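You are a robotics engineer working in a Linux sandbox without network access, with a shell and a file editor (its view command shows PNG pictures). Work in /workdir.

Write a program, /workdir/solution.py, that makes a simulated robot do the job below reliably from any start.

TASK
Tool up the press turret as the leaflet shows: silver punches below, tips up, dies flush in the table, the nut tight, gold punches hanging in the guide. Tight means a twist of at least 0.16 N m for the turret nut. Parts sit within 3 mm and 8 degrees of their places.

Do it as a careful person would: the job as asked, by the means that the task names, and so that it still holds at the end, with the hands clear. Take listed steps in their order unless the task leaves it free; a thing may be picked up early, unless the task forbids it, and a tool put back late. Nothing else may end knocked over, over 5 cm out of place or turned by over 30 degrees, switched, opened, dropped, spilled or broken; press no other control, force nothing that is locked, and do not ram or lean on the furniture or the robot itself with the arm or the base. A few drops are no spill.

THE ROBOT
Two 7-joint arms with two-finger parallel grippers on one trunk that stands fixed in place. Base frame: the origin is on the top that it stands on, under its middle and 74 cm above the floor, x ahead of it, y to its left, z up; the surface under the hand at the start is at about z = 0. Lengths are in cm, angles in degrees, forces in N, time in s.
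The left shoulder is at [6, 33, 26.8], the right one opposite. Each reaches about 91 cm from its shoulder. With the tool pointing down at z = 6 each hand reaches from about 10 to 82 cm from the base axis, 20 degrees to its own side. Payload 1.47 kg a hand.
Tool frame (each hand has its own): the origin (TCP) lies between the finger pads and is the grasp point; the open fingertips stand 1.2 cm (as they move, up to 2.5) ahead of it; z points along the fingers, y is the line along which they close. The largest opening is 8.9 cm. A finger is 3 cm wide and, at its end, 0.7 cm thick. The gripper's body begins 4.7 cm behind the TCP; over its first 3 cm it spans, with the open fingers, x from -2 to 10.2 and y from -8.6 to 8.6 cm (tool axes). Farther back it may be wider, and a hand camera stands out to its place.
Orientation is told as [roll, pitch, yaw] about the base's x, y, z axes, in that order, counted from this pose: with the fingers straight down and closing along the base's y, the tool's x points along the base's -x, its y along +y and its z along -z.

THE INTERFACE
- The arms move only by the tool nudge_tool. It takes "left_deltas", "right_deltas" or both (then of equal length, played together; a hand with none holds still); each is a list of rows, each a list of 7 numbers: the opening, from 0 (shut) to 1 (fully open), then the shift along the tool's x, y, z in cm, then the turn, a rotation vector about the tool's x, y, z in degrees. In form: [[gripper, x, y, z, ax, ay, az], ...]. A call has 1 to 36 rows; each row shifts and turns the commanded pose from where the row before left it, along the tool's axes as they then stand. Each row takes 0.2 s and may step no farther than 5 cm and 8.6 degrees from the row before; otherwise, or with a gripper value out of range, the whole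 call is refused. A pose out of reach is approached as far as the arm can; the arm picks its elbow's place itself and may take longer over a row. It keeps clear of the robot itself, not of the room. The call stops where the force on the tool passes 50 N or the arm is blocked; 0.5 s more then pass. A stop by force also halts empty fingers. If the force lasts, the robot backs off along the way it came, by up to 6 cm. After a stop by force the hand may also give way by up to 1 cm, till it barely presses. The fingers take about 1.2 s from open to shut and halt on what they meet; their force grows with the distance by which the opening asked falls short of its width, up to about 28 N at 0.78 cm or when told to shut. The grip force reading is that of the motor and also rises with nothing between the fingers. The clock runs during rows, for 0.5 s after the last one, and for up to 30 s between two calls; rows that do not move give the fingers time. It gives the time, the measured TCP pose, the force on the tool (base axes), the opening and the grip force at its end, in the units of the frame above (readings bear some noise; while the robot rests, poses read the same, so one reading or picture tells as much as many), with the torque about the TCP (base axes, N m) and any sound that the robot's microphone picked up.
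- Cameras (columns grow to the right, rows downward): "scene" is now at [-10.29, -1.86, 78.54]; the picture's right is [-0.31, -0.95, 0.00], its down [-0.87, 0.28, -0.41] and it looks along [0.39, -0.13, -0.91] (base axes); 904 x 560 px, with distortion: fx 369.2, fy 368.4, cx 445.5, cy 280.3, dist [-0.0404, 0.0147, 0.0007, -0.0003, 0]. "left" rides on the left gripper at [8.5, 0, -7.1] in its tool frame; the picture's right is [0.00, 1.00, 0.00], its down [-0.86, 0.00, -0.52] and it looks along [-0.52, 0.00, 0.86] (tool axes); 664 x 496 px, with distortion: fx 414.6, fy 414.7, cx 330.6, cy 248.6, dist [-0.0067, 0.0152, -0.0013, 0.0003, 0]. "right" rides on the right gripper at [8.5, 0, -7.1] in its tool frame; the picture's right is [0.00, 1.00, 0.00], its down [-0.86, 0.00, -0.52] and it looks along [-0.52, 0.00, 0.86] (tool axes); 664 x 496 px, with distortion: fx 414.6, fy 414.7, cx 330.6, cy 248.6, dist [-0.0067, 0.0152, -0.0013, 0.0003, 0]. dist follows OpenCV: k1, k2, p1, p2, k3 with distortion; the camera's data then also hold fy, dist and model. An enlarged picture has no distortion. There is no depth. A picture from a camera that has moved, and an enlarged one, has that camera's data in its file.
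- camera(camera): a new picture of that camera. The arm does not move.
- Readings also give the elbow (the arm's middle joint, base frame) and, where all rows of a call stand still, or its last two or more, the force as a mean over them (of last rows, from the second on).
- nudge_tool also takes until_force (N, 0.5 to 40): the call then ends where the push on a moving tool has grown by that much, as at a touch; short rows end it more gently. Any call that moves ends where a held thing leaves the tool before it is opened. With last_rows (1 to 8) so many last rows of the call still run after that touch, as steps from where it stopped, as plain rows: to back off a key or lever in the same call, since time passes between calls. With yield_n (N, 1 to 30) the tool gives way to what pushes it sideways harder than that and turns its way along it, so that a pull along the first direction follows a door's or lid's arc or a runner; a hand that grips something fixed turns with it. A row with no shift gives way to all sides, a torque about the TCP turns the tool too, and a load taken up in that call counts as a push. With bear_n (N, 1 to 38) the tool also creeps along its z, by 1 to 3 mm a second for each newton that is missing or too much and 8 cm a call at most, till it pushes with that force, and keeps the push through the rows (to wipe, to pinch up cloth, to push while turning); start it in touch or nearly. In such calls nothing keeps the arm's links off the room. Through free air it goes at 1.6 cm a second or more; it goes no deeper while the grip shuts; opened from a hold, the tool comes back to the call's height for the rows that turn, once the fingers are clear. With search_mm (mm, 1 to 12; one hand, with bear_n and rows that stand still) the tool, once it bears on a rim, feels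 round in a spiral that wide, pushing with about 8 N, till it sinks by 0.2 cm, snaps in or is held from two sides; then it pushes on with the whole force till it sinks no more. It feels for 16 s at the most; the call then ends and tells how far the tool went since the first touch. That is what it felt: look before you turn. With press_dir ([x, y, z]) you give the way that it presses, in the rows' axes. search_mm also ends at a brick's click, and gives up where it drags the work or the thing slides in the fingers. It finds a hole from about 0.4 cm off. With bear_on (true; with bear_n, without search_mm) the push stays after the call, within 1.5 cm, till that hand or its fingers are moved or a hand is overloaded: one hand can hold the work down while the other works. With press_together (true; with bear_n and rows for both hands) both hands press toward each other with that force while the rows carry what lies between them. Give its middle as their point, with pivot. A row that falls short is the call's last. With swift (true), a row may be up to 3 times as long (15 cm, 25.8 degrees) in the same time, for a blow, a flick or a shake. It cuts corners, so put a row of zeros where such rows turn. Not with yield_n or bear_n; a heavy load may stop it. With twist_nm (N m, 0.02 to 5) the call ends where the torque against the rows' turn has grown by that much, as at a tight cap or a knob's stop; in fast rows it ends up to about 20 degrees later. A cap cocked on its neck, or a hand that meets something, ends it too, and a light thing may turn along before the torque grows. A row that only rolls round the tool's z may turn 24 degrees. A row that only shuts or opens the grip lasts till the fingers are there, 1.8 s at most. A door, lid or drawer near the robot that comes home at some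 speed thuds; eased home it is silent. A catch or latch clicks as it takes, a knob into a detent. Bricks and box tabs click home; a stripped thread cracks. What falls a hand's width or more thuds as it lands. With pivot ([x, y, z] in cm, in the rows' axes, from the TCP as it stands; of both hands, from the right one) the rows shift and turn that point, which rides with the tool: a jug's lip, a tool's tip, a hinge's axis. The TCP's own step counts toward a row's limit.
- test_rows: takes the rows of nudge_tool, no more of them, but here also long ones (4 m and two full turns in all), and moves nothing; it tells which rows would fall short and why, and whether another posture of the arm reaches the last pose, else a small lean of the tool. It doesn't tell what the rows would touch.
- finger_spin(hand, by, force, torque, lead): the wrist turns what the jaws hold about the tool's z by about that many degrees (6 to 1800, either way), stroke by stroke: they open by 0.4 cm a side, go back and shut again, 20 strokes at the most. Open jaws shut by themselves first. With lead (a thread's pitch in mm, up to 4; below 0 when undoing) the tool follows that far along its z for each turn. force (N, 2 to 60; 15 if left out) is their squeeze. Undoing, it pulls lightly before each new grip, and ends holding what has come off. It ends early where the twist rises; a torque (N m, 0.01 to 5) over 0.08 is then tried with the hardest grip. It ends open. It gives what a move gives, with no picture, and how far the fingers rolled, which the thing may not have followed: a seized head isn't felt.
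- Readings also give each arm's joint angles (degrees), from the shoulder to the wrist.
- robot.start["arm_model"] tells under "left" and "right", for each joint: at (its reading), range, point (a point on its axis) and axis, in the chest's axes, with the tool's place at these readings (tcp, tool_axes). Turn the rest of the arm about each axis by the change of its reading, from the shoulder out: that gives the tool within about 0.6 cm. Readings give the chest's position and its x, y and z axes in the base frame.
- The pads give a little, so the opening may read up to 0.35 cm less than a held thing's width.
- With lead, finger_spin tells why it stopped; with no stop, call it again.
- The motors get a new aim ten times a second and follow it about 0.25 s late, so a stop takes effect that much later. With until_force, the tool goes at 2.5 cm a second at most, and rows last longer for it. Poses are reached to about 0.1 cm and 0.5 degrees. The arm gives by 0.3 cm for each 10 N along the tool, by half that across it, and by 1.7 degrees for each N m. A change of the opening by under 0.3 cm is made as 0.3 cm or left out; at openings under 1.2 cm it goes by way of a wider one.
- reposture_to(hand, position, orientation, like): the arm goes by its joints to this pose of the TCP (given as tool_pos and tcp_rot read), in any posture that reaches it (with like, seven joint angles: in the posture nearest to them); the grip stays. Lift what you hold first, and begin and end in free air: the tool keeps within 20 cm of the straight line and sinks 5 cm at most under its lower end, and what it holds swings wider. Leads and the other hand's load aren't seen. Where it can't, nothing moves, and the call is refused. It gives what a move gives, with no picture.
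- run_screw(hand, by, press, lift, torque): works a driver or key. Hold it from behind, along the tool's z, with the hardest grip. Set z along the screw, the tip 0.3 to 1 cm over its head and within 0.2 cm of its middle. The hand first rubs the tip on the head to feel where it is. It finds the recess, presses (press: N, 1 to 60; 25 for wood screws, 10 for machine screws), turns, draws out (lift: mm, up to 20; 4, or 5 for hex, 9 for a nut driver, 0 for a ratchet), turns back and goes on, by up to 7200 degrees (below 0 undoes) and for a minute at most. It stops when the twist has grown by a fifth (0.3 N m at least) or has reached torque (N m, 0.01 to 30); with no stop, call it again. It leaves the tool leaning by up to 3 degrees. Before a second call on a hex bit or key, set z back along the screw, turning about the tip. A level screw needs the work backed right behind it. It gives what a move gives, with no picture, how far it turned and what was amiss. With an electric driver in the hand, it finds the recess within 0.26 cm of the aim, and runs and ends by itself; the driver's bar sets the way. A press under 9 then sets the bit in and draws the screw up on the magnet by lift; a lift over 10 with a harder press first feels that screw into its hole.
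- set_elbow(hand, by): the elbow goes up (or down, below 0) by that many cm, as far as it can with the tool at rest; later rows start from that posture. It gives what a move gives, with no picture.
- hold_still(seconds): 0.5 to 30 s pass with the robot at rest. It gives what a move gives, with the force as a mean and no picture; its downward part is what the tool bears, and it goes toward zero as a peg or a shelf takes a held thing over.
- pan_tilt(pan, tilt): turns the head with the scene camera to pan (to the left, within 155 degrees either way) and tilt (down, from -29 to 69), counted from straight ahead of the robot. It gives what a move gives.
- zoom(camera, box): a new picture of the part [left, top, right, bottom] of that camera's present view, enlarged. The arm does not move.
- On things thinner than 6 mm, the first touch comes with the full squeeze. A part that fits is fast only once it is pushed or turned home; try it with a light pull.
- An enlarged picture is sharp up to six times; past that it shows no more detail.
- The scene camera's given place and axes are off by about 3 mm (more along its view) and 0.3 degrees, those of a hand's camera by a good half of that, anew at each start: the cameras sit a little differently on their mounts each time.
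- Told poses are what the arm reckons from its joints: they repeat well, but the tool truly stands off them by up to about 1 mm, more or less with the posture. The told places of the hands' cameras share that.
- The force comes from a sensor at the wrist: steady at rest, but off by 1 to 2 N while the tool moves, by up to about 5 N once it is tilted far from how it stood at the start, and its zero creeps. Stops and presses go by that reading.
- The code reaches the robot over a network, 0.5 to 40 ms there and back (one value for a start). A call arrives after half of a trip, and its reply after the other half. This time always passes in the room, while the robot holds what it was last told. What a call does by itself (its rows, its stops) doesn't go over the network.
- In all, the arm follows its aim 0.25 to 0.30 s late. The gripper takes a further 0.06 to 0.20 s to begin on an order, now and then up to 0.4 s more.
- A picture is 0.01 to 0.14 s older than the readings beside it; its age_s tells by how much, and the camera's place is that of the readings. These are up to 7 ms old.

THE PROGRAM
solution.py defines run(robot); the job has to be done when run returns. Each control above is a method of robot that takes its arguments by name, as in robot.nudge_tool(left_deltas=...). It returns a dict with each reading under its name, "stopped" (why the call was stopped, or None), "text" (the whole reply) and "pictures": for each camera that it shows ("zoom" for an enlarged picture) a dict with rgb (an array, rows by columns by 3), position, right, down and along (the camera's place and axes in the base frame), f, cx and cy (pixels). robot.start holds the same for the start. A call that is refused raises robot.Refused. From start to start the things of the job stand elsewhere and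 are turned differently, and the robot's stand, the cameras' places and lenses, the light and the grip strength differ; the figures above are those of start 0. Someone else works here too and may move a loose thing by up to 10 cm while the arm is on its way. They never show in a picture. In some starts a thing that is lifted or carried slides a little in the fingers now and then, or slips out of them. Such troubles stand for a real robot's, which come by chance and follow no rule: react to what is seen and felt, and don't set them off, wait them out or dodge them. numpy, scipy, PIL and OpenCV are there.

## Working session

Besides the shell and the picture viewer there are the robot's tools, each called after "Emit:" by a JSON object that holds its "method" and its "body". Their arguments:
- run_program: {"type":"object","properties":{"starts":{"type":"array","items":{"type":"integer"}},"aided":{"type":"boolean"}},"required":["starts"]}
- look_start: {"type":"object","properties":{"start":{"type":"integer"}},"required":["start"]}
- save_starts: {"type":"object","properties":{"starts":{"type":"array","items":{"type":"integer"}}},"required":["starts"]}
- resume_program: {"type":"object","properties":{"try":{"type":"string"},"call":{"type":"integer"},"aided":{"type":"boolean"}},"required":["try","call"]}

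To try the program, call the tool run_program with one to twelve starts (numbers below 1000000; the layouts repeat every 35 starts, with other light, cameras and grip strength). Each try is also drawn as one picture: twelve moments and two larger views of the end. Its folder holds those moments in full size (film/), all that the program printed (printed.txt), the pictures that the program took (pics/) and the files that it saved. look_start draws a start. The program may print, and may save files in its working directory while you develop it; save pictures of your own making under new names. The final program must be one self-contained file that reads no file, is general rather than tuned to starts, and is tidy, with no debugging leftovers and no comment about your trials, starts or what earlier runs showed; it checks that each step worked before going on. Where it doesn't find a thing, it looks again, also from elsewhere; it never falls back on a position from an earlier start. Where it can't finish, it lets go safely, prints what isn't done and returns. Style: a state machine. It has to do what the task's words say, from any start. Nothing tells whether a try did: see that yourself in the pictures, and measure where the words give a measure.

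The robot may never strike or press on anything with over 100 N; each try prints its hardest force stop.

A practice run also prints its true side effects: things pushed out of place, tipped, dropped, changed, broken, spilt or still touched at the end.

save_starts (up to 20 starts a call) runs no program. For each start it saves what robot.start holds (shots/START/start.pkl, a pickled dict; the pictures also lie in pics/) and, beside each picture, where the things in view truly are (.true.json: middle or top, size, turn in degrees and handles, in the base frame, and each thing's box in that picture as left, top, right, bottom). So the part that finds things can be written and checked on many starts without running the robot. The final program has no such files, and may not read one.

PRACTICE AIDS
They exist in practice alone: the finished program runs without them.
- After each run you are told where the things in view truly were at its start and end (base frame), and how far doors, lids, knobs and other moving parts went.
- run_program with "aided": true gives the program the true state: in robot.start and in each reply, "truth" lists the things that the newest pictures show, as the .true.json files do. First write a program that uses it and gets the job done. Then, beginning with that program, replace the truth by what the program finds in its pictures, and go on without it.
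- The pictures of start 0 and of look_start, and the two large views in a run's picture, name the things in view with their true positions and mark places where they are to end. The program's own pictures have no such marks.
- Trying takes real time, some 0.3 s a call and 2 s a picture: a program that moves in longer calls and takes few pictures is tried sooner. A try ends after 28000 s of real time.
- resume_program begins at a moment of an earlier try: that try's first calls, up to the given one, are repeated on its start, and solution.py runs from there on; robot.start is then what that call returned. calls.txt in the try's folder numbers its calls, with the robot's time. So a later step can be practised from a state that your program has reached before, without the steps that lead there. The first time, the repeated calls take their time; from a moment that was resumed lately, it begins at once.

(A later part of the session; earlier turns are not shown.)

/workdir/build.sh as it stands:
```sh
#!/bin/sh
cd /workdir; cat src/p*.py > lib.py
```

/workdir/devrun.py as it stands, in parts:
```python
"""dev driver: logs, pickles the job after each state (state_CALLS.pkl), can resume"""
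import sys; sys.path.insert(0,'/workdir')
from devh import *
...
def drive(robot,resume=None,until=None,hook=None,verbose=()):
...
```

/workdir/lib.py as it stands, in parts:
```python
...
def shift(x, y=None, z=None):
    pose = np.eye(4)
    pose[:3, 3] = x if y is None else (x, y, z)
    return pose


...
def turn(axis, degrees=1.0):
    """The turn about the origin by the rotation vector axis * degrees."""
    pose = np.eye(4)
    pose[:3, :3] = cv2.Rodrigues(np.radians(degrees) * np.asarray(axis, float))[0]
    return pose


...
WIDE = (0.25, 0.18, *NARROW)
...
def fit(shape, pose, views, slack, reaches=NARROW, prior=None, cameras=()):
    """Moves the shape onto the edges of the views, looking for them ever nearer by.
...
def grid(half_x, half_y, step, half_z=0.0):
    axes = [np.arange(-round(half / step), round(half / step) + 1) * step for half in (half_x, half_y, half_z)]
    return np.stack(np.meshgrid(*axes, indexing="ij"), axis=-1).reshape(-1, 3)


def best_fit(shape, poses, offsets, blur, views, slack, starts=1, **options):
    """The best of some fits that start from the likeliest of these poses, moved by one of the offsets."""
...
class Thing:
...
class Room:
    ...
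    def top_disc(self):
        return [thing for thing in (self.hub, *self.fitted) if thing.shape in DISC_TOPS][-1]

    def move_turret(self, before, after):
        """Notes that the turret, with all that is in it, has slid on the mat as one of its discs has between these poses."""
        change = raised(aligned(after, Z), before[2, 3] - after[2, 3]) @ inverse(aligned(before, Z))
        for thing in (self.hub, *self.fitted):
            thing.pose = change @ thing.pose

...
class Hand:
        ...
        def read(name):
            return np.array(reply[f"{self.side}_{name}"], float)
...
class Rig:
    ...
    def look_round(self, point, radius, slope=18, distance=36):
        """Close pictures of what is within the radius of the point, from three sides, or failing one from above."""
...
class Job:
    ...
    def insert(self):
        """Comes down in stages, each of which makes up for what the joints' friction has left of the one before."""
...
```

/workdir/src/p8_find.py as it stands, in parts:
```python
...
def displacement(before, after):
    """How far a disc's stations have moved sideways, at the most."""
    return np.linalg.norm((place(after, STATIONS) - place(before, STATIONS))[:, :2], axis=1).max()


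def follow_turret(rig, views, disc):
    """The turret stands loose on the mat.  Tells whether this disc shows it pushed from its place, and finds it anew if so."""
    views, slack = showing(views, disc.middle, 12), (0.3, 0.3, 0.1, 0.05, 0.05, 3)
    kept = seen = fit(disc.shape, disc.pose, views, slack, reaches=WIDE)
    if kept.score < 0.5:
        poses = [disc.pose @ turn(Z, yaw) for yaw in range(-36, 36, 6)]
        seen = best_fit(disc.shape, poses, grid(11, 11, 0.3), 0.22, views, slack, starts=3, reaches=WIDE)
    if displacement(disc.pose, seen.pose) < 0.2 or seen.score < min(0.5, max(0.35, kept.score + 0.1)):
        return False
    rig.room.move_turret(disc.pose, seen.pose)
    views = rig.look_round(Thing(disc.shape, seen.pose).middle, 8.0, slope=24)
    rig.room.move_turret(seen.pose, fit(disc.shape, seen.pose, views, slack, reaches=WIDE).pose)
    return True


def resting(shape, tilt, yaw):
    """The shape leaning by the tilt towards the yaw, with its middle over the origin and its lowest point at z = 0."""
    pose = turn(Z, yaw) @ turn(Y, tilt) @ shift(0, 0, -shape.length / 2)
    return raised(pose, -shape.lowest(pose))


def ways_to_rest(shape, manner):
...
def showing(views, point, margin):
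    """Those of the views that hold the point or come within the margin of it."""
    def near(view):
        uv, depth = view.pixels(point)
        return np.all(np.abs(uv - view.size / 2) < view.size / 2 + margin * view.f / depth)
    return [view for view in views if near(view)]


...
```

```bash
cd /workdir && cat > /tmp/e.py <<'EOF'
import sys,re; sys.path.insert(0,'/workdir')
s=open('/workdir/src/p8_find.py').read()
a=s.index('def follow_turret'); b=s.index('def resting')
s=s[:a]+'''def follow_turret(rig, views, disc):
    """The turret stands loose on the mat.  Tells whether this disc shows it pushed from its place, and finds it anew if so."""
    def has_moved(least):
        return seen.score > least and displacement(disc.pose, seen.pose) > 0.2

    views, slack = showing(views, disc.middle, 12), (0.3, 0.3, 0.1, 0.05, 0.05, 3)
    seen = fit(disc.shape, disc.pose, views, slack, reaches=WIDE)
    if seen.score < 0.5:
        poses = [disc.pose @ turn(Z, yaw) for yaw in range(-36, 36, 6)]
        elsewhere = best_fit(disc.shape, poses, grid(11, 11, 0.3), 0.22, views, slack, starts=3, reaches=WIDE)
        seen = elsewhere if elsewhere.score > seen.score + 0.05 else seen
    if has_moved(0.3):
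        views = rig.look_round(Thing(disc.shape, seen.pose).middle, 8.0, slope=24)
        seen = fit(disc.shape, seen.pose, views, slack, reaches=WIDE)
    if not has_moved(0.35):
        return False
    rig.room.move_turret(disc.pose, seen.pose)
    return True


'''+s[b:]
open('/workdir/src/p8_find.py','w').write(s)
EOF
python3 /tmp/e.py && ./build.sh && mkdir -p bak/src_09 && cp src/* bak/src_09/ && cat > stub.py <<'EOF'
import sys; sys.path.insert(0,'/workdir')
from devrun import *
T0=time.time()
START=os.getcwd().split('start')[-1]
FAKES={'21':{5:(0.5,3),11:(0.4,2)}}.get(START,{})
RESUME={}.get(START)
def until(job,state):
    if state and state.__name__=='approach' and len(job.room.fitted) in FAKES:
        d,a=FAKES.pop(len(job.room.fitted)); print('FAKE move',d,a)
        p=job.room.top_disc().pose
        job.room.move_turret(p,shift(d*.7,d*.7,0)@p@turn(Z,a))
    return time.time()-T0>6000
def run(robot): drive(robot,until=until,resume=RESUME)
EOF
cp stub.py solution.py; python3 -c "import lib" && df -h /workdir | tail -1 && du -sh runs
```

```text
/dev/vda        252G  3.0G   79G   4% /
1.4G	runs
```

Emit:
{"method": "run_program", "body": {"starts": [20,21,23,26,27,29], "aided": true}}

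```text
start 20: the program ran to its end; ended at 1146 s after 574 calls; force stops 0; side effects: none; picture: runs/037_start20/film.png
truly, at the start (base frame, cm): die table middle [37.4, -26.5, 4.4], turned -90.0 degrees; punch guide middle [37.4, -40.2, 2.6], turned -90.0 degrees; lower punch middle [23.7, -23.7, 4.2], turned 6.0 degrees; turret die middle [43.9, -13.2, 1.4], turned -8.0 degrees; upper punch middle [34.0, -2.2, 4.2], turned 89.0 degrees; lower punch middle [33.9, -14.9, 4.2], turned -71.0 degrees; turret die middle [43.8, -17.9, 1.4], turned 113.0 degrees; upper punch middle [27.0, -3.3, 4.2], turned -94.0 degrees; lower punch middle [37.9, -8.2, 4.2], turned -153.0 degrees; turret die middle [31.9, 4.8, 1.7], turned 35.0 degrees; upper punch middle [19.3, -31.7, 4.2], turned -26.0 degrees; lower punch middle [42.7, 7.1, 4.2], turned -166.0 degrees; turret die middle [42.0, -5.6, 1.7], turned -12.0 degrees; upper punch middle [23.7, -34.4, 4.2], turned -25.0 degrees; lower punch middle [19.9, 16.2, 4.2], turned -132.0 degrees; turret die middle [42.9, 21.1, 1.4], turned 41.0 degrees
truly, at the end (base frame, cm): die table middle [25.5, -13.0, 10.2], turned -90.0 degrees; punch guide middle [25.5, -13.0, 15.6], turned -90.0 degrees; lower punch middle [29.0, -14.2, 5.8], turned 29.0 degrees; turret die middle [27.7, -10.0, 8.7], turned -148.0 degrees; upper punch middle [22.1, -14.1, 13.4], turned -167.0 degrees; turret die middle [29.0, -14.2, 8.7], turned -75.0 degrees; upper punch middle [23.4, -9.9, 13.4], turned 142.0 degrees; lower punch middle [27.7, -10.0, 5.8], turned -52.0 degrees; turret die middle [25.5, -16.7, 8.7], turned -55.0 degrees; upper punch middle [29.1, -14.0, 13.4], turned -89.0 degrees; lower punch middle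 [22.0, -14.1, 5.8], turned -42.0 degrees; turret die middle [23.4, -10.0, 8.7], turned -46.0 degrees; upper punch middle [27.7, -9.9, 13.4], turned 99.0 degrees; lower punch middle [25.5, -16.7, 5.8], turned 152.0 degrees; turret die middle [22.0, -14.1, 8.7], turned -175.0 degrees; upper punch middle [25.6, -16.7, 13.4], turned 27.0 degrees
left: {} setbacks 0.25 real 2209

start 21: the program ran to its end; ended at 1651 s after 862 calls; force stops 0; side effects: none; picture: runs/037_start21/film.png
truly, at the start (base frame, cm): die table middle [37.4, -26.5, 4.4], turned -90.0 degrees; punch guide middle [36.0, -47.3, 2.6], turned -137.0 degrees; lower punch middle [32.7, 1.6, 4.2], turned -105.0 degrees; turret die middle [39.5, -12.9, 1.7], turned 98.0 degrees; upper punch middle [22.4, -30.6, 4.2], turned 33.0 degrees; lower punch middle [34.0, -14.6, 4.2], turned -11.0 degrees; turret die middle [42.5, -7.7, 1.7], turned 93.0 degrees; upper punch middle [19.5, -4.5, 4.2], turned -114.0 degrees; lower punch middle [37.5, 19.2, 4.2], turned 147.0 degrees; turret die middle [25.8, 13.5, 1.7], turned -113.0 degrees; upper punch middle [21.5, -34.8, 4.2], turned -45.0 degrees; lower punch middle [19.8, 9.3, 4.2], turned -173.0 degrees; turret die middle [37.5, 5.7, 1.7], turned 54.0 degrees; lower punch middle [32.6, 26.2, 3.4], turned 36.0 degrees; turret die middle [19.6, 4.0, 1.7], turned 24.0 degrees; turret nut middle [38.0, -8.0, 1.7], turned 162.0 degrees
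truly, at the end (base frame, cm): die table middle [25.5, -12.9, 10.2], turned -17.0 degrees; punch guide middle [25.5, -12.9, 15.6], turned 55.0 degrees; turret die middle [23.3, -9.9, 8.7], turned -62.0 degrees; upper punch middle [25.5, -16.6, 13.4], turned -105.0 degrees; turret die middle [25.6, -16.6, 8.7], turned -167.0 degrees; upper punch middle [22.0, -14.1, 13.4], turned 162.0 degrees; lower punch middle [25.6, -16.6, 5.8], turned -29.0 degrees; turret die middle [29.0, -14.0, 8.7], turned -98.0 degrees; upper punch middle [29.1, -13.9, 13.4], turned 36.0 degrees; turret die middle [22.1, -14.1, 8.7], turned -3.0 degrees; upper punch middle [27.7, -9.8, 13.4], turned 97.0 degrees; turret die middle [27.6, -9.8, 8.7], turned 126.0 degrees; upper punch middle [23.3, -9.9, 13.4], turned 7.0 degrees; turret nut middle [25.5, -12.9, 18.3], turned -110.0 degrees
left: {} setbacks 4.75 real 3094

start 23: the program ran to its end; ended at 1203 s after 589 calls; force stops 0; side effects: none; picture: runs/037_start23/film.png
truly, at the start (base frame, cm): die table middle [37.4, -26.5, 4.4], turned -90.0 degrees; punch guide middle [37.4, -40.2, 2.6], turned -90.0 degrees; lower punch middle [20.9, -4.8, 4.2], turned 14.0 degrees; turret die middle [40.4, -6.8, 1.7], turned -106.0 degrees; upper punch middle [22.7, -26.6, 4.2], turned 177.0 degrees; lower punch middle [35.9, -7.4, 4.2], turned 113.0 degrees; turret die middle [44.0, -15.9, 1.3], turned -82.0 degrees; upper punch middle [34.7, -0.6, 4.2], turned 179.0 degrees; lower punch middle [42.4, 11.4, 4.2], turned -69.0 degrees; turret die middle [37.6, 15.7, 1.7], turned 168.0 degrees; upper punch middle [36.1, -13.5, 4.2], turned -11.0 degrees; lower punch middle [42.9, 21.8, 3.4], turned -64.0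 degrees; turret die middle [42.9, 16.2, 1.7], turned 102.0 degrees; lower punch middle [27.4, 24.9, 3.4], turned 87.0 degrees; turret die middle [35.8, 22.0, 1.3], turned 126.0 degrees; turret nut middle [24.3, 13.1, 1.7], turned -102.0 degrees
truly, at the end (base frame, cm): die table middle [25.5, -13.0, 10.2], turned -89.0 degrees; punch guide middle [25.5, -13.0, 15.6], turned -90.0 degrees; turret die middle [23.3, -10.0, 8.7], turned 132.0 degrees; upper punch middle [27.7, -10.1, 13.4], turned -83.0 degrees; lower punch middle [27.7, -10.0, 5.8], turned -112.0 degrees; turret die middle [29.0, -14.1, 8.7], turned 80.0 degrees; upper punch middle [22.0, -14.2, 13.4], turned -179.0 degrees; lower punch middle [23.3, -10.0, 5.8], turned 140.0 degrees; turret die middle [27.7, -10.0, 8.7], turned -137.0 degrees; upper punch middle [23.3, -10.0, 13.4], turned 141.0 degrees; lower punch middle [22.0, -14.1, 5.8], turned 85.0 degrees; turret die middle [25.5, -16.7, 8.7], turned 15.0 degrees; upper punch middle [25.5, -16.8, 13.4], turned 56.0 degrees; turret die middle [22.0, -14.1, 8.7], turned -127.0 degrees; upper punch middle [29.1, -14.2, 13.4], turned 115.0 degrees; turret nut middle [25.5, -13.0, 18.3], turned -21.0 degrees
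left: {} setbacks 0 real 2203

start 26: the program ran to its end; ended at 1046 s after 513 calls; force stops 0; side effects: none; picture: runs/037_start26/film.png
truly, at the start (base frame, cm): die table middle [39.7, -22.1, 4.4], turned -45.0 degrees; punch guide middle [37.0, -44.7, 2.6], turned -157.0 degrees; lower punch middle [24.1, 0.5, 4.2], turned -172.0 degrees; turret die middle [38.6, 10.4, 1.7], turned 24.0 degrees; upper punch middle [28.4, 0.2, 4.2], turned -10.0 degrees; lower punch middle [20.4, -26.3, 4.2], turned -68.0 degrees; turret die middle [41.3, -7.6, 1.7], turned -24.0 degrees; upper punch middle [36.5, -8.7, 4.2], turned -61.0 degrees; lower punch middle [25.1, 8.3, 4.2], turned 163.0 degrees; turret die middle [38.2, 3.1, 1.7], turned 156.0 degrees; upper punch middle [26.5, -29.8, 4.2], turned 115.0 degrees; lower punch middle [34.2, 12.6, 4.2], turned -164.0 degrees; turret die middle [44.0, 6.0, 1.3], turned -144.0 degrees; lower punch middle [19.5, 15.7, 4.2], turned -105.0 degrees; turret die middle [33.4, 3.3, 1.7], turned -22.0 degrees; turret nut middle [42.6, 16.7, 1.7], turned -85.0 degrees
truly, at the end (base frame, cm): die table middle [25.5, -13.0, 10.2], turned -18.0 degrees; punch guide middle [25.5, -13.0, 15.6], turned -163.0 degrees; turret die middle [22.0, -14.1, 8.7], turned -177.0 degrees; upper punch middle [22.1, -14.1, 13.4], turned -10.0 degrees; turret die middle [23.4, -10.0, 8.7], turned 140.0 degrees; upper punch middle [23.4, -9.9, 13.4], turned -12.0 degrees; turret die middle [27.7, -10.0, 8.7], turned -36.0 degrees; upper punch middle [25.4, -16.8, 13.4], turned -13.0 degrees; turret die middle [29.0, -14.1, 8.7], turned 13.0 degrees; upper punch middle [27.7, -10.1, 13.4], turned 160.0 degrees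; upper punch middle [29.1, -14.3, 13.4], turned 153.0 degrees; turret nut middle [25.5, -13.0, 18.3], turned -83.0 degrees
left: {} setbacks 0 real 1979

start 27: the program ran to its end; ended at 1632 s after 868 calls; force stops 0; side effects: none; picture: runs/037_start27/film.png
truly, at the start (base frame, cm): die table middle [40.1, -26.5, 4.4], turned -23.0 degrees; punch guide middle [37.4, -40.2, 2.6], turned -90.0 degrees; lower punch middle [20.8, -4.7, 4.2], turned -176.0 degrees; turret die middle [24.0, 11.0, 1.7], turned 91.0 degrees; upper punch middle [27.5, -21.2, 4.2], turned 46.0 degrees; lower punch middle [34.4, -14.9, 4.2], turned 83.0 degrees; turret die middle [38.2, -5.8, 1.7], turned 1.0 degrees; upper punch middle [22.6, -23.3, 4.2], turned -16.0 degrees; lower punch middle [38.9, 24.3, 3.4], turned 140.0 degrees; turret die middle [39.6, -11.8, 1.7], turned 115.0 degrees; lower punch middle [32.9, 10.0, 4.2], turned 131.0 degrees; turret die middle [43.8, 18.6, 1.4], turned -100.0 degrees; upper punch middle [19.6, -27.9, 4.2], turned -54.0 degrees; lower punch middle [32.8, 14.9, 4.2], turned 24.0 degrees; turret die middle [24.3, 5.1, 1.7], turned 126.0 degrees; turret nut middle [37.2, 0.6, 1.7], turned -84.0 degrees
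truly, at the end (base frame, cm): die table middle [25.5, -13.0, 10.2], turned 126.0 degrees; punch guide middle [25.5, -13.0, 15.6], turned 53.0 degrees; lower punch middle [29.0, -14.1, 5.8], turned 119.0 degrees; turret die middle [29.0, -14.1, 8.7], turned 71.0 degrees; upper punch middle [23.4, -10.0, 13.4], turned 66.0 degrees; lower punch middle [23.4, -10.0, 5.8], turned -113.0 degrees; turret die middle [23.4, -10.0, 8.7], turned -1.0 degrees; upper punch middle [22.1, -14.1, 13.4], turned 111.0 degrees; lower punch middle [22.0, -14.1, 5.8], turned 3.0 degrees; turret die middle [25.5, -16.7, 8.7], turned 79.0 degrees; upper punch middle [29.1, -14.2, 13.4], turned -156.0 degrees; lower punch middle [27.7, -10.0, 5.8], turned -88.0 degrees; turret die middle [22.0, -14.1, 8.7], turned 70.0 degrees; upper punch middle [25.5, -16.8, 13.4], turned -160.0 degrees; lower punch middle [25.5, -16.7, 5.8], turned -134.0 degrees; turret die middle [27.7, -10.0, 8.7], turned -176.0 degrees
left: {} setbacks 5.5 real 2860

start 29: the program ran to its end; ended at 1323 s after 655 calls; force stops 0; side effects: none; picture: runs/037_start29/film.png
truly, at the start (base frame, cm): die table middle [37.4, -26.5, 4.4], turned -90.0 degrees; punch guide middle [37.4, -40.2, 2.6], turned -90.0 degrees; lower punch middle [32.4, -0.2, 4.2], turned -60.0 degrees; turret die middle [42.2, 5.8, 1.7], turned -49.0 degrees; upper punch middle [24.2, -30.7, 4.2], turned -5.0 degrees; lower punch middle [34.4, -5.8, 4.2], turned -123.0 degrees; turret die middle [40.0, 12.0, 1.7], turned 127.0 degrees; lower punch middle [36.1, 20.0, 4.2], turned -94.0 degrees; turret die middle [41.4, 17.4, 1.7], turned -120.0 degrees; lower punch middle [20.8, 5.2, 4.2], turned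 35.0 degrees; turret die middle [30.5, 9.7, 1.7], turned -155.0 degrees; upper punch middle [22.9, -25.7, 4.2], turned 175.0 degrees; lower punch middle [27.4, 27.7, 3.4], turned -38.0 degrees; turret die middle [39.5, -4.0, 1.7], turned 72.0 degrees; turret nut middle [37.8, -16.4, 1.7], turned -93.0 degrees; work t-shirt middle [54.2, -51.7, 4.4], its own corners (two of the hem, then the upper outer ends) [[44.8, -52.6, 0.4], [55.2, -49.8, 0.2], [46.1, -64.6, 1.2], [47.3, -45.8, 0.1]], the middle of its top edge [65.2, -55.0, 0.4], 12% lying open
truly, at the end (base frame, cm): die table middle [25.5, -13.0, 10.2], turned -90.0 degrees; punch guide middle [25.5, -13.0, 15.6], turned 53.0 degrees; lower punch middle [27.7, -10.0, 5.8], turned -17.0 degrees; turret die middle [22.0, -14.1, 8.7], turned 87.0 degrees; upper punch middle [25.4, -16.7, 13.4], turned -5.0 degrees; lower punch middle [23.3, -10.0, 5.8], turned -1.0 degrees; turret die middle [27.7, -10.0, 8.7], turned 178.0 degrees; upper punch middle [23.4, -9.9, 13.4], turned -134.0 degrees; lower punch middle [22.0, -14.1, 5.8], turned 55.0 degrees; turret die middle [23.3, -10.0, 8.7], turned 114.0 degrees; upper punch middle [21.9, -14.0, 13.4], turned 154.0 degrees; turret die middle [29.1, -14.2, 8.7], turned 86.0 degrees; upper punch middle [27.8, -10.0, 13.4], turned -80.0 degrees; lower punch middle [25.5, -16.7, 5.8], turned -76.0 degrees; turret die middle [25.5, -16.7, 8.7], turned -170.0 degrees; upper punch middle [29.1, -14.2, 13.4], turned -33.0 degrees
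left: {} setbacks 0.5 real 2489
```

```bash
cd /workdir; for s in 20 21 23 26 27 29; do echo "--- $s"; grep -n -E '^[a-z_]+: |FAKE|follow_turret|set_aside' runs/037_start$s/log.txt | cut -c1-170; done
```

```text
--- 20
32:      fit follow_turret hub: [ 25.54 -12.89   1.04] lean 0.1 yaw -90.0 score 0.63/0.00 moved [-0.01 -0.02  0.24] [-0.02 -0.05  0.27]
289:== [318] t=569 real=1063 set_aside die left
--- 21
33:      fit follow_turret hub: [ 25.53 -12.95   1.05] lean 0.0 yaw -90.0 score 0.65/0.00 moved [-0.02  0.01  0.25] [-0.01 -0.04  0.18]
164:carry: the left hand did not get through: stopped in row 12 (left hand): the held thing left the tool; the commanded pose is now the measured one
170:      fit follow_turret hub: [ 25.53 -12.95   1.03] lean 0.0 yaw -89.9 score 0.55/0.00 moved [-0.02  0.01  0.23] [ 0.03 -0.01  0.29]
211:FAKE move 0.5 3
264:check: the die table is not home
269:      fit follow_turret hub: [ 25.95 -12.68   0.92] lean 0.0 yaw -87.5 score 0.16/0.00 moved [ 0.05 -0.07  0.12] [-0.   -0.01 -0.32]
270:      best follow_turret hub: [ 25.54 -12.91   1.09] lean 0.0 score 0.34/0.00
271:      fit follow_turret hub: [ 25.54 -12.86   0.94] lean 0.0 yaw -114.0 score 0.28/0.00 moved [ 0.    0.05 -0.16] [ 0.01 -0.    2.51]
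272:      fit follow_turret die table: [ 25.59 -12.89   6.62] lean 0.0 yaw -89.3 score 0.53/0.00 moved [-0.31 -0.28  0.02] [-0.   -0.01 -2.08]
273:      fit follow_turret die table: [ 25.56 -12.86   6.56] lean 0.1 yaw -89.5 score 0.52/0.00 moved [-0.03  0.02 -0.06] [ 0.03  0.06 -0.17]
405:FAKE move 0.4 2
442:check: the punch guide is not home
447:      fit follow_turret die table: [ 25.64 -12.84   6.66] lean 0.2 yaw -87.9 score 0.22/0.00 moved [-0.21 -0.26  0.09] [ 0.01  0.01 -0.54]
448:      best follow_turret die table: [ 25.55 -12.85   6.71] lean 0.2 score 0.31/0.00
449:      fit follow_turret die table: [ 25.58 -12.87   6.59] lean 0.2 yaw -88.9 score 0.16/0.00 moved [ 0.03 -0.02 -0.12] [0.01 0.01 0.06]
450:      fit follow_turret punch guide: [ 25.58 -12.88  13.88] lean 0.0 yaw -88.9 score 0.63/0.00 moved [-0.26 -0.29  0.08] [-0.02  0.01 -1.4 ]
451:      fit follow_turret punch guide: [ 25.59 -12.92  13.75] lean 0.1 yaw -88.9 score 0.65/0.00 moved [ 0.01 -0.05 -0.13] [0.03 0.07 0.02]
575:carry: the left hand did not get through: stopped in row 6 (left hand): the held thing left the tool; the commanded pose is now the measured one
585:      fit follow_turret punch guide: [ 25.54 -12.85  13.85] lean 0.4 yaw -88.9 score 0.44/0.00 moved [-0.02  0.08  0.13] [ 0.04 -0.02 -0.04]
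586:      best follow_turret punch guide: [ 25.54 -12.85  13.85] lean 0.4 score 0.44/0.00
643:== [812] t=1556 real=2950 set_aside upper punch right
--- 23
35:      fit follow_turret hub: [ 25.39 -12.99   0.95] lean 0.0 yaw -90.1 score 0.43/0.00 moved [-0.12 -0.04  0.15] [ 0.01  0.02 -0.33]
36:      best follow_turret hub: [ 25.39 -12.99   0.95] lean 0.0 score 0.43/0.00
44:      fit follow_turret hub: [ 25.49 -12.97   1.03] lean 0.0 yaw -89.9 score 0.60/0.00 moved [-0.02 -0.02  0.23] [ 0.02 -0.01 -0.09]
--- 26
33:      fit follow_turret hub: [ 25.61 -12.98   1.06] lean 0.0 yaw -90.0 score 0.56/0.00 moved [-0.01 -0.01  0.26] [-0.   -0.01  0.08]
--- 27
34:      fit follow_turret hub: [ 25.5  -12.96   1.05] lean 0.0 yaw -90.1 score 0.62/0.00 moved [ 0.02 -0.06  0.25] [ 0.   -0.04 -0.31]
232:insert: the left hand did not get through: it fell short
237:== [256] t=462 real=827 set_aside die left
260:set_aside: there was no good place for the die
267:search: the right hand did not get through: stopped in row 2 (right hand): the arm was blocked (upper arm on something outside); the commanded pose is now the measure
273:      fit follow_turret die table: [ 25.55 -12.95   6.68] lean 0.0 yaw -162.0 score 0.51/0.00 moved [ 0.07 -0.06  0.08] [ 0.02 -0.    0.6 ]
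287:      fit follow_turret die table: [ 25.53 -12.95   6.66] lean 0.0 yaw -162.1 score 0.53/0.00 moved [ 0.05 -0.06  0.06] [-0.02 -0.03  0.49]
464:take: the left hand did not get through: stopped in row 3 (left hand): the held thing left the tool; the commanded pose is now the measured one
472:search: the left hand did not get through: it fell short
478:      fit follow_turret punch guide: [ 25.61 -12.95  13.74] lean 0.0 yaw -161.9 score 0.51/0.00 moved [ 0.12 -0.06 -0.06] [0.02 0.   0.05]
490:      fit follow_turret punch guide: [ 25.58 -12.94  13.86] lean 0.1 yaw -161.7 score 0.41/0.00 moved [ 0.1  -0.04  0.06] [ 0.06 -0.02  0.24]
491:      best follow_turret punch guide: [ 25.58 -12.94  13.86] lean 0.1 score 0.41/0.00
607:== [817] t=1536 real=2706 set_aside upper punch left
--- 29
34:      fit follow_turret hub: [ 25.48 -13.     1.08] lean 0.0 yaw -90.0 score 0.65/0.00 moved [-0.03  0.11  0.28] [-0.    0.02  0.52]
44:      fit follow_turret hub: [ 25.52 -13.01   1.04] lean 0.0 yaw -89.8 score 0.58/0.00 moved [0.01 0.1  0.24] [ 0.02 -0.02  0.67]
531:== [601] t=1217 real=2323 set_aside upper punch right
```

View /workdir/runs/037_start27/film.png

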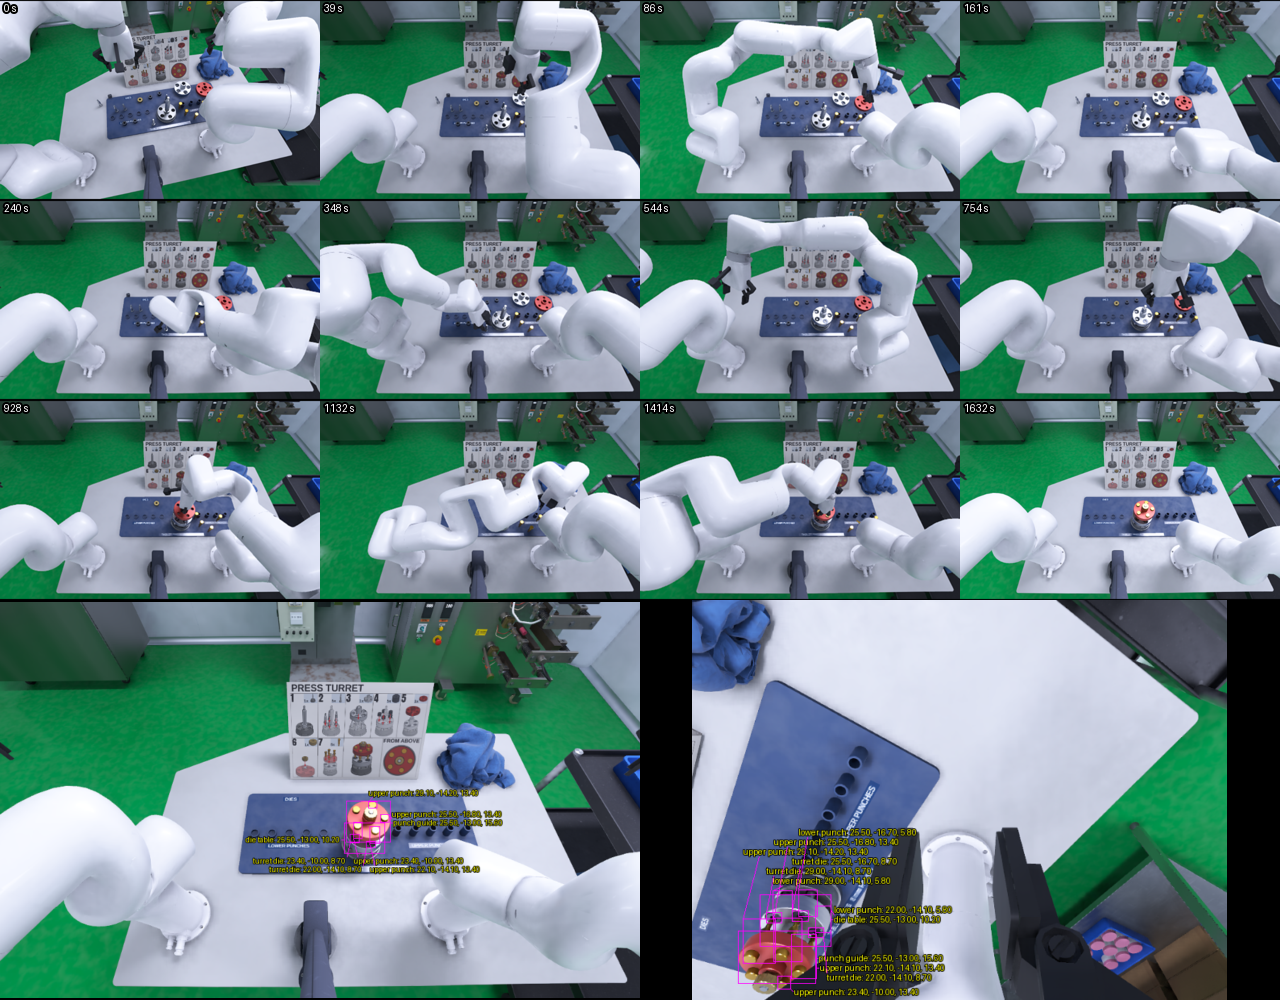

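```bash
cd /workdir && sed -n 215,275p runs/037_start27/log.txt | cut -c1-260; sed -n 245,300p runs/037_start27/calls.txt | cut -c1-220
```

```text
      fit line_up die table: [ 25.4  -12.91   6.7 ] lean 0.0 yaw -162.5 score 0.67/0.00 moved [-0.08 -0.01  0.1 ] [-0.03  0.01  0.13]
== [238] t=442 real=795 insert die left
   [241] nudge_tool: ['left hand out of reach, approached as far as the arm can: row 1 (row 1: the arm would meet the other arm; short by 0.4 cm and 0.0 degrees)']
      feel [242] at [ 21.44 -14.29  13.82] err [0.08 0.04 1.17] F [-0.3 -0.2 -0.1] T [-0.01 -0.07 -0.01] w 2.36 
== [243] t=450 real=806 line_up die left
      fit in_fingers die: [ 21.9  -13.97  11.24] lean 0.5 yaw 17.6 score 0.72/0.73 moved [ 0.04  0.01 -0.02] [-0.18 -0.14  0.  ]
      fit line_up die table: [ 25.34 -12.88   6.67] lean 0.0 yaw -162.5 score 0.71/0.00 moved [-0.14  0.01  0.07] [-0.02 -0.    0.07]
== [244] t=450 real=808 insert die left
   [247] nudge_tool: ['left hand out of reach, approached as far as the arm can: row 1 (row 1: the arm would meet the other arm; short by 0.4 cm and 0.0 degrees)']
      feel [248] at [ 21.33 -14.28  14.33] err [0.06 0.03 1.71] F [-0.3  0.   0. ] T [-0.02 -0.07 -0.01] w 2.36 
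== [249] t=457 real=818 line_up die left
      TRUTH [250] turret die [22.0, -14.1, 12.0] tilt 0 yaw 75.0
      fit in_fingers die: [ 21.85 -13.97  11.16] lean 0.1 yaw 17.6 score 0.73/0.76 moved [ 0.02  0.   -0.01] [-0.08 -0.1   0.  ]
      fit line_up die table: [ 25.35 -12.89   6.66] lean 0.0 yaw -162.6 score 0.71/0.00 moved [-0.13  0.01  0.06] [-0.02 -0.    0.03]
== [250] t=457 real=819 insert die left
   [252] nudge_tool: ['left hand out of reach, approached as far as the arm can: row 1 (row 1: the arm would meet the other arm; short by 0.4 cm and 0.0 degrees)']
   [253] nudge_tool: ['left hand out of reach, approached as far as the arm can: row 1 (row 1: the arm would meet the other arm; short by 0.3 cm and 0.0 degrees)']
insert: the left hand did not get through: it fell short
== [253] t=460 real=822 recover die left
      grip [254] at [ 21.36 -14.41  14.48] err  F [-0.4  0.   0. ] T [-0.03 -0.07  0.  ] w 2.36 
      feel [255] at [ 21.35 -14.37  15.1 ] err [-0.01  0.04 -0.02] F [-0.2 -0.2 -0.2] T [ 0.01 -0.06  0.  ] w 2.36 
      grip [256] at [ 21.36 -14.37  15.08] err  F [-0.3 -0.2 -0.2] T [ 0.   -0.07 -0.01] w 2.36 
== [256] t=462 real=827 set_aside die left
      TRUTH [257] turret die [22.1, -14.2, 12.4] tilt 0 yaw 75.0
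      fit in_fingers die: [ 21.87 -14.01  11.54] lean 0.1 yaw 17.6 score 0.71/0.68 moved [ 0.01 -0.   -0.01] [-0.02 -0.03  0.  ]
   [258] test: left hand would fall short: row 1, 2 (row 1: the arm would meet the other arm; short by 1.5 cm and 0.0 degrees; another posture of the arm reaches the last pose)
   [259] test: left hand would fall short: row 1 (row 1: the arm would meet the other arm; short by 1.8 cm and 0.0 degrees; another posture of the arm reaches the last pose)
   [260] test: left hand would fall short: row 1 (row 1: the arm would meet the other arm; short by 1.8 cm and 0.0 degrees; another posture of the arm reaches the last pose)
   [261] test: left hand would fall short: row 1 (row 1: the arm would meet the other arm; short by 1.8 cm and 0.0 degrees; another posture of the arm reaches the last pose)
   [262] test: left hand would fall short: row 1, 2, 3 (row 1: the arm would meet the other arm; short by 1.4 cm and 0.0 degrees; another posture of the arm reaches the last pose)
   [263] test: left hand would fall short: row 1, 2, 3, 4 (row 1: the arm would meet the other arm; short by 1.4 cm and 0.0 degrees; another posture of the arm reaches the last pose)
   [264] test: left hand would fall short: row 1, 2, 3 (row 1: the arm would meet the other arm; short by 1.2 cm and 0.0 degrees; another posture of the arm reaches the last pose)
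   [265] test: left hand would fall short: row 1, 2 (row 1: the arm would meet the other arm; short by 1.7 cm and 0.0 degrees; another posture of the arm reaches the last pose)
   [266] test: left hand would fall short: row 1, 2 (row 1: the arm would meet the other arm; short by 1.7 cm and 0.0 degrees; another posture of the arm reaches the last pose)
   [267] test: left hand would fall short: row 1 (row 1: the arm would meet the other arm; short by 1.8 cm and 0.0 degrees; another posture of the arm reaches the last pose)
   [268] test: left hand would fall short: row 1 (row 1: the arm would meet the other arm; short by 1.8 cm and 0.0 degrees; another posture of the arm reaches the last pose)
   [269] test: left hand would fall short: row 1 (row 1: the arm would meet the other arm; short by 1.7 cm and 0.0 degrees; another posture of the arm reaches the last pose)
   [270] test: left hand would fall short: row 1 (row 1: the arm would meet the other arm; short by 1.5 cm and 0.0 degrees; another posture of the arm reaches the last pose)
   [271] test: left hand would fall short: row 1, 2, 3, 4, 5, 6, 7, 8 (row 1: the arm would meet the other arm; short by 1.7 cm and 0.0 degrees; another posture of the arm reaches the last pose)
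   [272] test: left hand would fall short: row 1, 2, 3, 4, 5, 6, 7, 8 (row 1: the arm would meet the other arm; short by 1.4 cm and 0.0 degrees; another posture of the arm reaches the last pose)
   [273] test: left hand would fall short: row 1, 2, 3, 4, 5, 6, 7, 8 (row 1: the arm would meet the other arm; short by 1.4 cm and 0.0 degrees; another posture of the arm reaches the last pose)
   [274] test: left hand would fall short: row 1 (row 1: the arm would meet the other arm; short by 1.5 cm and 0.0 degrees; another posture of the arm reaches the last pose)
   [275] test: left hand would fall short: row 1 (row 1: the arm would meet the other arm; short by 1.2 cm and 0.0 degrees; another posture of the arm reaches the last pose)
      feel [277] at [ 21.32 -14.36  14.42] err [-0.02 -0.02 14.42] F [-0.3  0.1  0. ] T [-0.04 -0.07 -0.01] w 2.36 
      grip [278] at [ 21.34 -14.37  14.42] err  F [-0.1 -0.2  0.4] T [ 0.   -0.05  0.01] w 3.19 
set_aside: there was no good place for the die
== [279] t=484 real=872 recover  left
== [280] t=485 real=873 search  left
   [281] test: left hand would fall short: row 2, 3, 4, 5, 6, 7, 8, 9, 10, 11, 12, 13 (row 2: the arm would meet the other arm; short by 1.8 cm and 5.0 degrees; another posture of the arm reaches the last pose)
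      feel [287] at [ 23.71 -40.74  31.37] err [-0.01  0.04  0.02] F [ 0.  -1.5  0.1] T [ 0.21  0.   -0.08] w 8.87 
      TRUTH [288] turret die [21.9, -14.3, 10.0] tilt 17 yaw 71.0
   [293] nudge_tool: ['stopped in row 2 (right hand): the arm was blocked (upper arm on something outside); the commanded pose is now the measured one']
search: the right hand did not get through: stopped in row 2 (right hand): the arm was blocked (upper arm on something outside); the commanded pose is now the measured one

== [293] t=503 real=896 recover  right
== [294] t=504 real=898 search  right
      TRUTH [297] turret die [22.0, -14.1, 8.7] tilt 0 yaw 70.0
      fit survey mat: [ 30.03 -12.91   0.8 ] lean 0.0 yaw 0.1 score 0.88/0.00 moved [ 0.01  0.04 -0.  ] [-0.   -0.    0.21]
      fit follow_turret die table: [ 25.55 -12.95   6.68] lean 0.0 yaw -162.0 score 0.51/0.00 moved [ 0.07 -0.06  0.08] [ 0.02 -0.    0.6 ]
      feel [333] at [ 40.57 -38.42  26.83] err [0.03 0.06 0.04] F [-0.7 -0.7  0. ] T [ 0.11 -0.1  -0.05] w 8.87 
      examine [ 43.93 -41.36   1.38] -> None
245 451.1 s nudge_tool
246 452.3 s nudge_tool
247 453.0 s nudge_tool
248 456.0 s nudge_tool
249 456.9 s nudge_tool
250 457.0 s zoom
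251 458.2 s nudge_tool
252 458.9 s nudge_tool
253 459.7 s nudge_tool
254 460.4 s nudge_tool
255 461.4 s nudge_tool
256 462.2 s nudge_tool
257 462.2 s zoom
258 463.0 s test_rows
259 463.4 s test_rows
260 464.0 s test_rows
261 464.4 s test_rows
262 465.2 s test_rows
263 466.1 s test_rows
264 466.9 s test_rows
265 467.5 s test_rows
266 468.1 s test_rows
267 468.4 s test_rows
268 468.7 s test_rows
269 468.9 s test_rows
270 469.1 s test_rows
271 469.2 s test_rows
272 469.4 s test_rows
273 469.6 s test_rows
274 469.7 s test_rows
275 469.9 s test_rows
276 477.7 s nudge_tool
277 481.2 s nudge_tool
278 482.4 s nudge_tool
279 484.3 s nudge_tool
280 485.4 s nudge_tool
281 485.6 s test_rows
282 485.7 s test_rows
283 493.4 s nudge_tool
284 496.0 s nudge_tool
285 496.0 s test_rows
286 499.6 s nudge_tool
287 500.5 s nudge_tool
288 500.5 s zoom
289 500.6 s zoom
290 500.7 s zoom
291 500.7 s zoom
292 500.9 s test_rows
293 502.7 s nudge_tool
294 503.5 s nudge_tool
295 503.7 s test_rows
296 509.4 s nudge_tool
297 509.4 s zoom
298 509.5 s zoom
299 509.6 s zoom
300 509.6 s zoom
```

```bash
cd /workdir && cat src/p4_arm.py; cat devh.py
```

```text
# ---------------------------------------------------------------------------------------------------------------------
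# The arm and the gripper
# ---------------------------------------------------------------------------------------------------------------------

FULL_OPENING = 8.9


def fingertip(opening):
    """How far the fingertips stand ahead of the TCP: the fingers swing on links."""
    return 2.52 - 5.5 + math.sqrt(5.5 ** 2 - ((opening - 1.9) / 2) ** 2)


def finger_boxes(opening):
    tip, inner = fingertip(opening), opening / 2
    boxes = []
    for half_x, y0, y1, back, front in ((1.5, 0, 0.75, 5.0, 0), (1.05, 0.75, 1.4, 4.3, 1.15), (1.45, 0, 1.8, 6.5, 4.1),
                                        (0.7, 1.8, 3.0, 6.5, 5.0), (0.7, 1.0, 5.1, 9.5, 6.3)):
        boxes.append((np.array([-half_x, inner + y0, tip - back]), np.array([half_x, inner + y1, tip - front])))
        boxes.append((np.array([-half_x, -inner - y1, tip - back]), np.array([half_x, -inner - y0, tip - front])))
    return boxes


BODY_BOXES = [((-2.1, -5.1, -7.6), (2.4, 5.1, -4.7)), ((-3.0, -5.1, -11.0), (3.0, 5.1, -7.6)),
              ((-3.8, -5.1, -18.0), (3.8, 5.3, -11.0)), ((-6.0, -3.0, -12.5), (-3.0, 3.0, -8.1)),
              ((3.0, -0.8, -12.5), (8.0, 0.8, -8.8)), ((7.4, -1.8, -10.4), (10.3, 1.8, -6.4))]
CORNER_SIGNS = np.array(list(itertools.product((-1, 1), repeat=3)))
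LINK_RADIUS = 6.0
WRIST = 22.0                                            # from the TCP back to the wrist


@functools.lru_cache(maxsize=64)
def hand_boxes(opening):
    """The middles, half sizes and corners of boxes that cover the gripper, in the tool's frame."""
    low, high = np.array(finger_boxes(opening) + BODY_BOXES, np.float32).transpose(1, 0, 2)
    middles, halves = (low + high) / 2, (high - low) / 2
    return middles, halves, (middles[:, None] + halves[:, None] * CORNER_SIGNS).reshape(-1, 3)


class Arm:
    """The kinematics of one arm."""

    def __init__(self, model, chest):
        self.zero, self.limits = np.array(model["at"]), np.array(model["range"])
        self.points, self.axes = place(chest, model["point"]), np.array(model["axis"]) @ chest[:3, :3].T
        self.tool = shift(model["tcp"])
        self.tool[:3, :3] = Rotation.from_matrix(np.array(model["tool_axes"]).T).as_matrix()
        self.tool = chest @ self.tool
        self.shoulder = self.points[0]

    def forward(self, joints):
        """The tool's pose, and a point and the axis of each joint."""
        pose, points, axes = np.eye(4), np.empty((7, 3)), np.empty((7, 3))
        for k, degrees in enumerate(joints - self.zero):
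            points[k], axes[k] = place(pose, self.points[k]), pose[:3, :3] @ self.axes[k]
            link = turn(self.axes[k], degrees)
            link[:3, 3] = self.points[k] - link[:3, :3] @ self.points[k]
            pose = pose @ link
        return pose @ self.tool, points, axes

    def solve(self, goal, joints, rounds=25):
        """The joint angles nearest to the given ones that put the tool at the goal, or None."""
        for _ in range(rounds):
            pose, points, axes = self.forward(joints)
            error = np.r_[goal[:3, 3] - pose[:3, 3], 25 * cv2.Rodrigues(goal[:3, :3] @ pose[:3, :3].T)[0].ravel()]
            if np.abs(error).max() < 0.15:
                return joints
            jacobian = np.c_[np.cross(axes, pose[:3, 3] - points), 25 * axes].T
            step = np.degrees(jacobian.T @ np.linalg.solve(jacobian @ jacobian.T + 4 * np.eye(6), error))
            joints = np.clip(joints + step / max(1, np.abs(step).max() / 25), *self.limits.T)
        return None

    def posture(self, goal):
        """The elbow-up posture for the goal, or None where it is out of reach."""
        bearing = heading(goal[:3, 3] - WRIST * goal[:3, 2] - self.shoulder)
        joints = np.array([bearing * np.sign(self.axes[0, 2]), 0, 0, 100, 0, 80, 0.0])
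        pose, _, axes = self.forward(joints)
        spin = np.dot(turn_of(aligned(goal, pose[:3, 2]) @ inverse(pose)), axes[6])
        for last in (spin, spin - math.copysign(360, spin)):
            joints[6] = np.clip(last, *self.limits[6])
            solved = self.solve(goal, joints)
            if solved is not None or abs(spin) < 130:
                return solved
        return None

    def strain(self, joints):
        """Zero for an easy posture; 1 and more close to a joint's limit, at full stretch or with a straight wrist."""
        room = np.minimum(joints - self.limits[:, 0], self.limits[:, 1] - joints)
        room[3] = min(room[3] + 4, joints[3] - 26)
        room[4] = min(room[4], 100 - abs(joints[4]))
        room[5] = min(room[5], joints[5] - 4)
        return float(np.sum(np.maximum(0, (26 - room) / 18) ** 2))

    def balls(self, joints):
        """The middles of balls, of LINK_RADIUS, that cover the wrist and the forearm."""
        pose, points, _ = self.forward(joints)
        heel = pose[:3, 3] - 23 * pose[:3, 2]
        return np.array([pose[:3, 3] - 19 * pose[:3, 2], heel, (heel + points[4]) / 2,
                         *(points[4] + t * (points[3] - points[4]) for t in (0, 0.2, 0.4, 0.7, 1))])


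"""dev hooks: logging of fits / calls, pickling"""
import sys; sys.path.insert(0,'/workdir')
import lib, pickle, time, numpy as np
np.set_printoptions(precision=2,suppress=True,linewidth=200)
class Counted:
    def __init__(s,robot,n=0): s.r=robot; s.n=n; s.clock=0; s.Refused=robot.Refused; s.start=robot.start; s.verbose=False
    def __getattr__(s,k):
        if k.startswith('__') or k=='r': raise AttributeError(k)
        f=getattr(s.r,k)
        def g(**a):
            r=f(**a); s.n+=1; s.clock=r.get('clock',s.clock)
            if k=='test_rows' and 'fall short' in r['text']: print(f'   [{s.n}] test:',r['text'][:300])
            if k!='test_rows':
                odd=[l for l in r['text'].split('\n') if any(w in l for w in ('reach','stopped','sound','heard','thud','click','rolled','search','went'))]
                if odd: print(f'   [{s.n}] {k}:',odd)
            if s.verbose: print(r['text'])
            if r.get('truth') and r.get('pictures'): s.news(r['truth'])
            return r
        return g
    def news(s,truth):
        known=s.__dict__.setdefault('known',[])
        for t in (truth['things'] if isinstance(truth,dict) else truth):
            c=t.get('centre')
            if c is None or not any(w in t['name'] for w in ('punch','die','nut','hub')): continue
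            if not any(n==t['name'] and np.linalg.norm(np.subtract(c,p))<0.15 for n,p in known):
                known.append((t['name'],c)); print(f"      TRUTH [{s.n}] {t['name']} {c} tilt {t.get('tilt')} yaw {t.get('yaw')}")
    def __getstate__(s): return dict(n=s.n,clock=s.clock)
    def __setstate__(s,d): s.__dict__.update(d)
def pack(v):
    import cv2
    return dict(cam=v.camera.name,png=cv2.imencode('.png',v.rgb)[1],told=v.told,f=v.f,centre=v.centre,depth=v.depth)
def unpack(d,cams):
    import cv2
    t=d['told']; v=lib.View(cams[d['cam']],dict(rgb=cv2.imdecode(d['png'],1),position=t[:3,3],right=t[:3,0],down=t[:3,1],along=t[:3,2],f=d['f'],cx=d['centre'][0],cy=d['centre'][1]))
    v.depth=d['depth']; return v
def log_fits():
    f0=lib.fit
    def f(shape,pose,views,*a,**k):
        r=f0(shape,pose,views,*a,**k)
        print(f'      fit {shape.name}: {r.pose[:3,3]} lean {lib.lean(r.pose):.1f} yaw {lib.heading(r.pose[:3,0]):.1f} score {r.score:.2f} moved {r.pose[:3,3]-pose[:3,3]}')
        return r
    lib.fit=f
def quiet():
    sys.stdout=open('log.txt','w',buffering=1)

def _by_name(s):
    for k,v in vars(lib).items():
        if v is s: return (_get,(k,))
def _get(k): return getattr(lib,k)
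lib.Shape.__reduce__=_by_name
```

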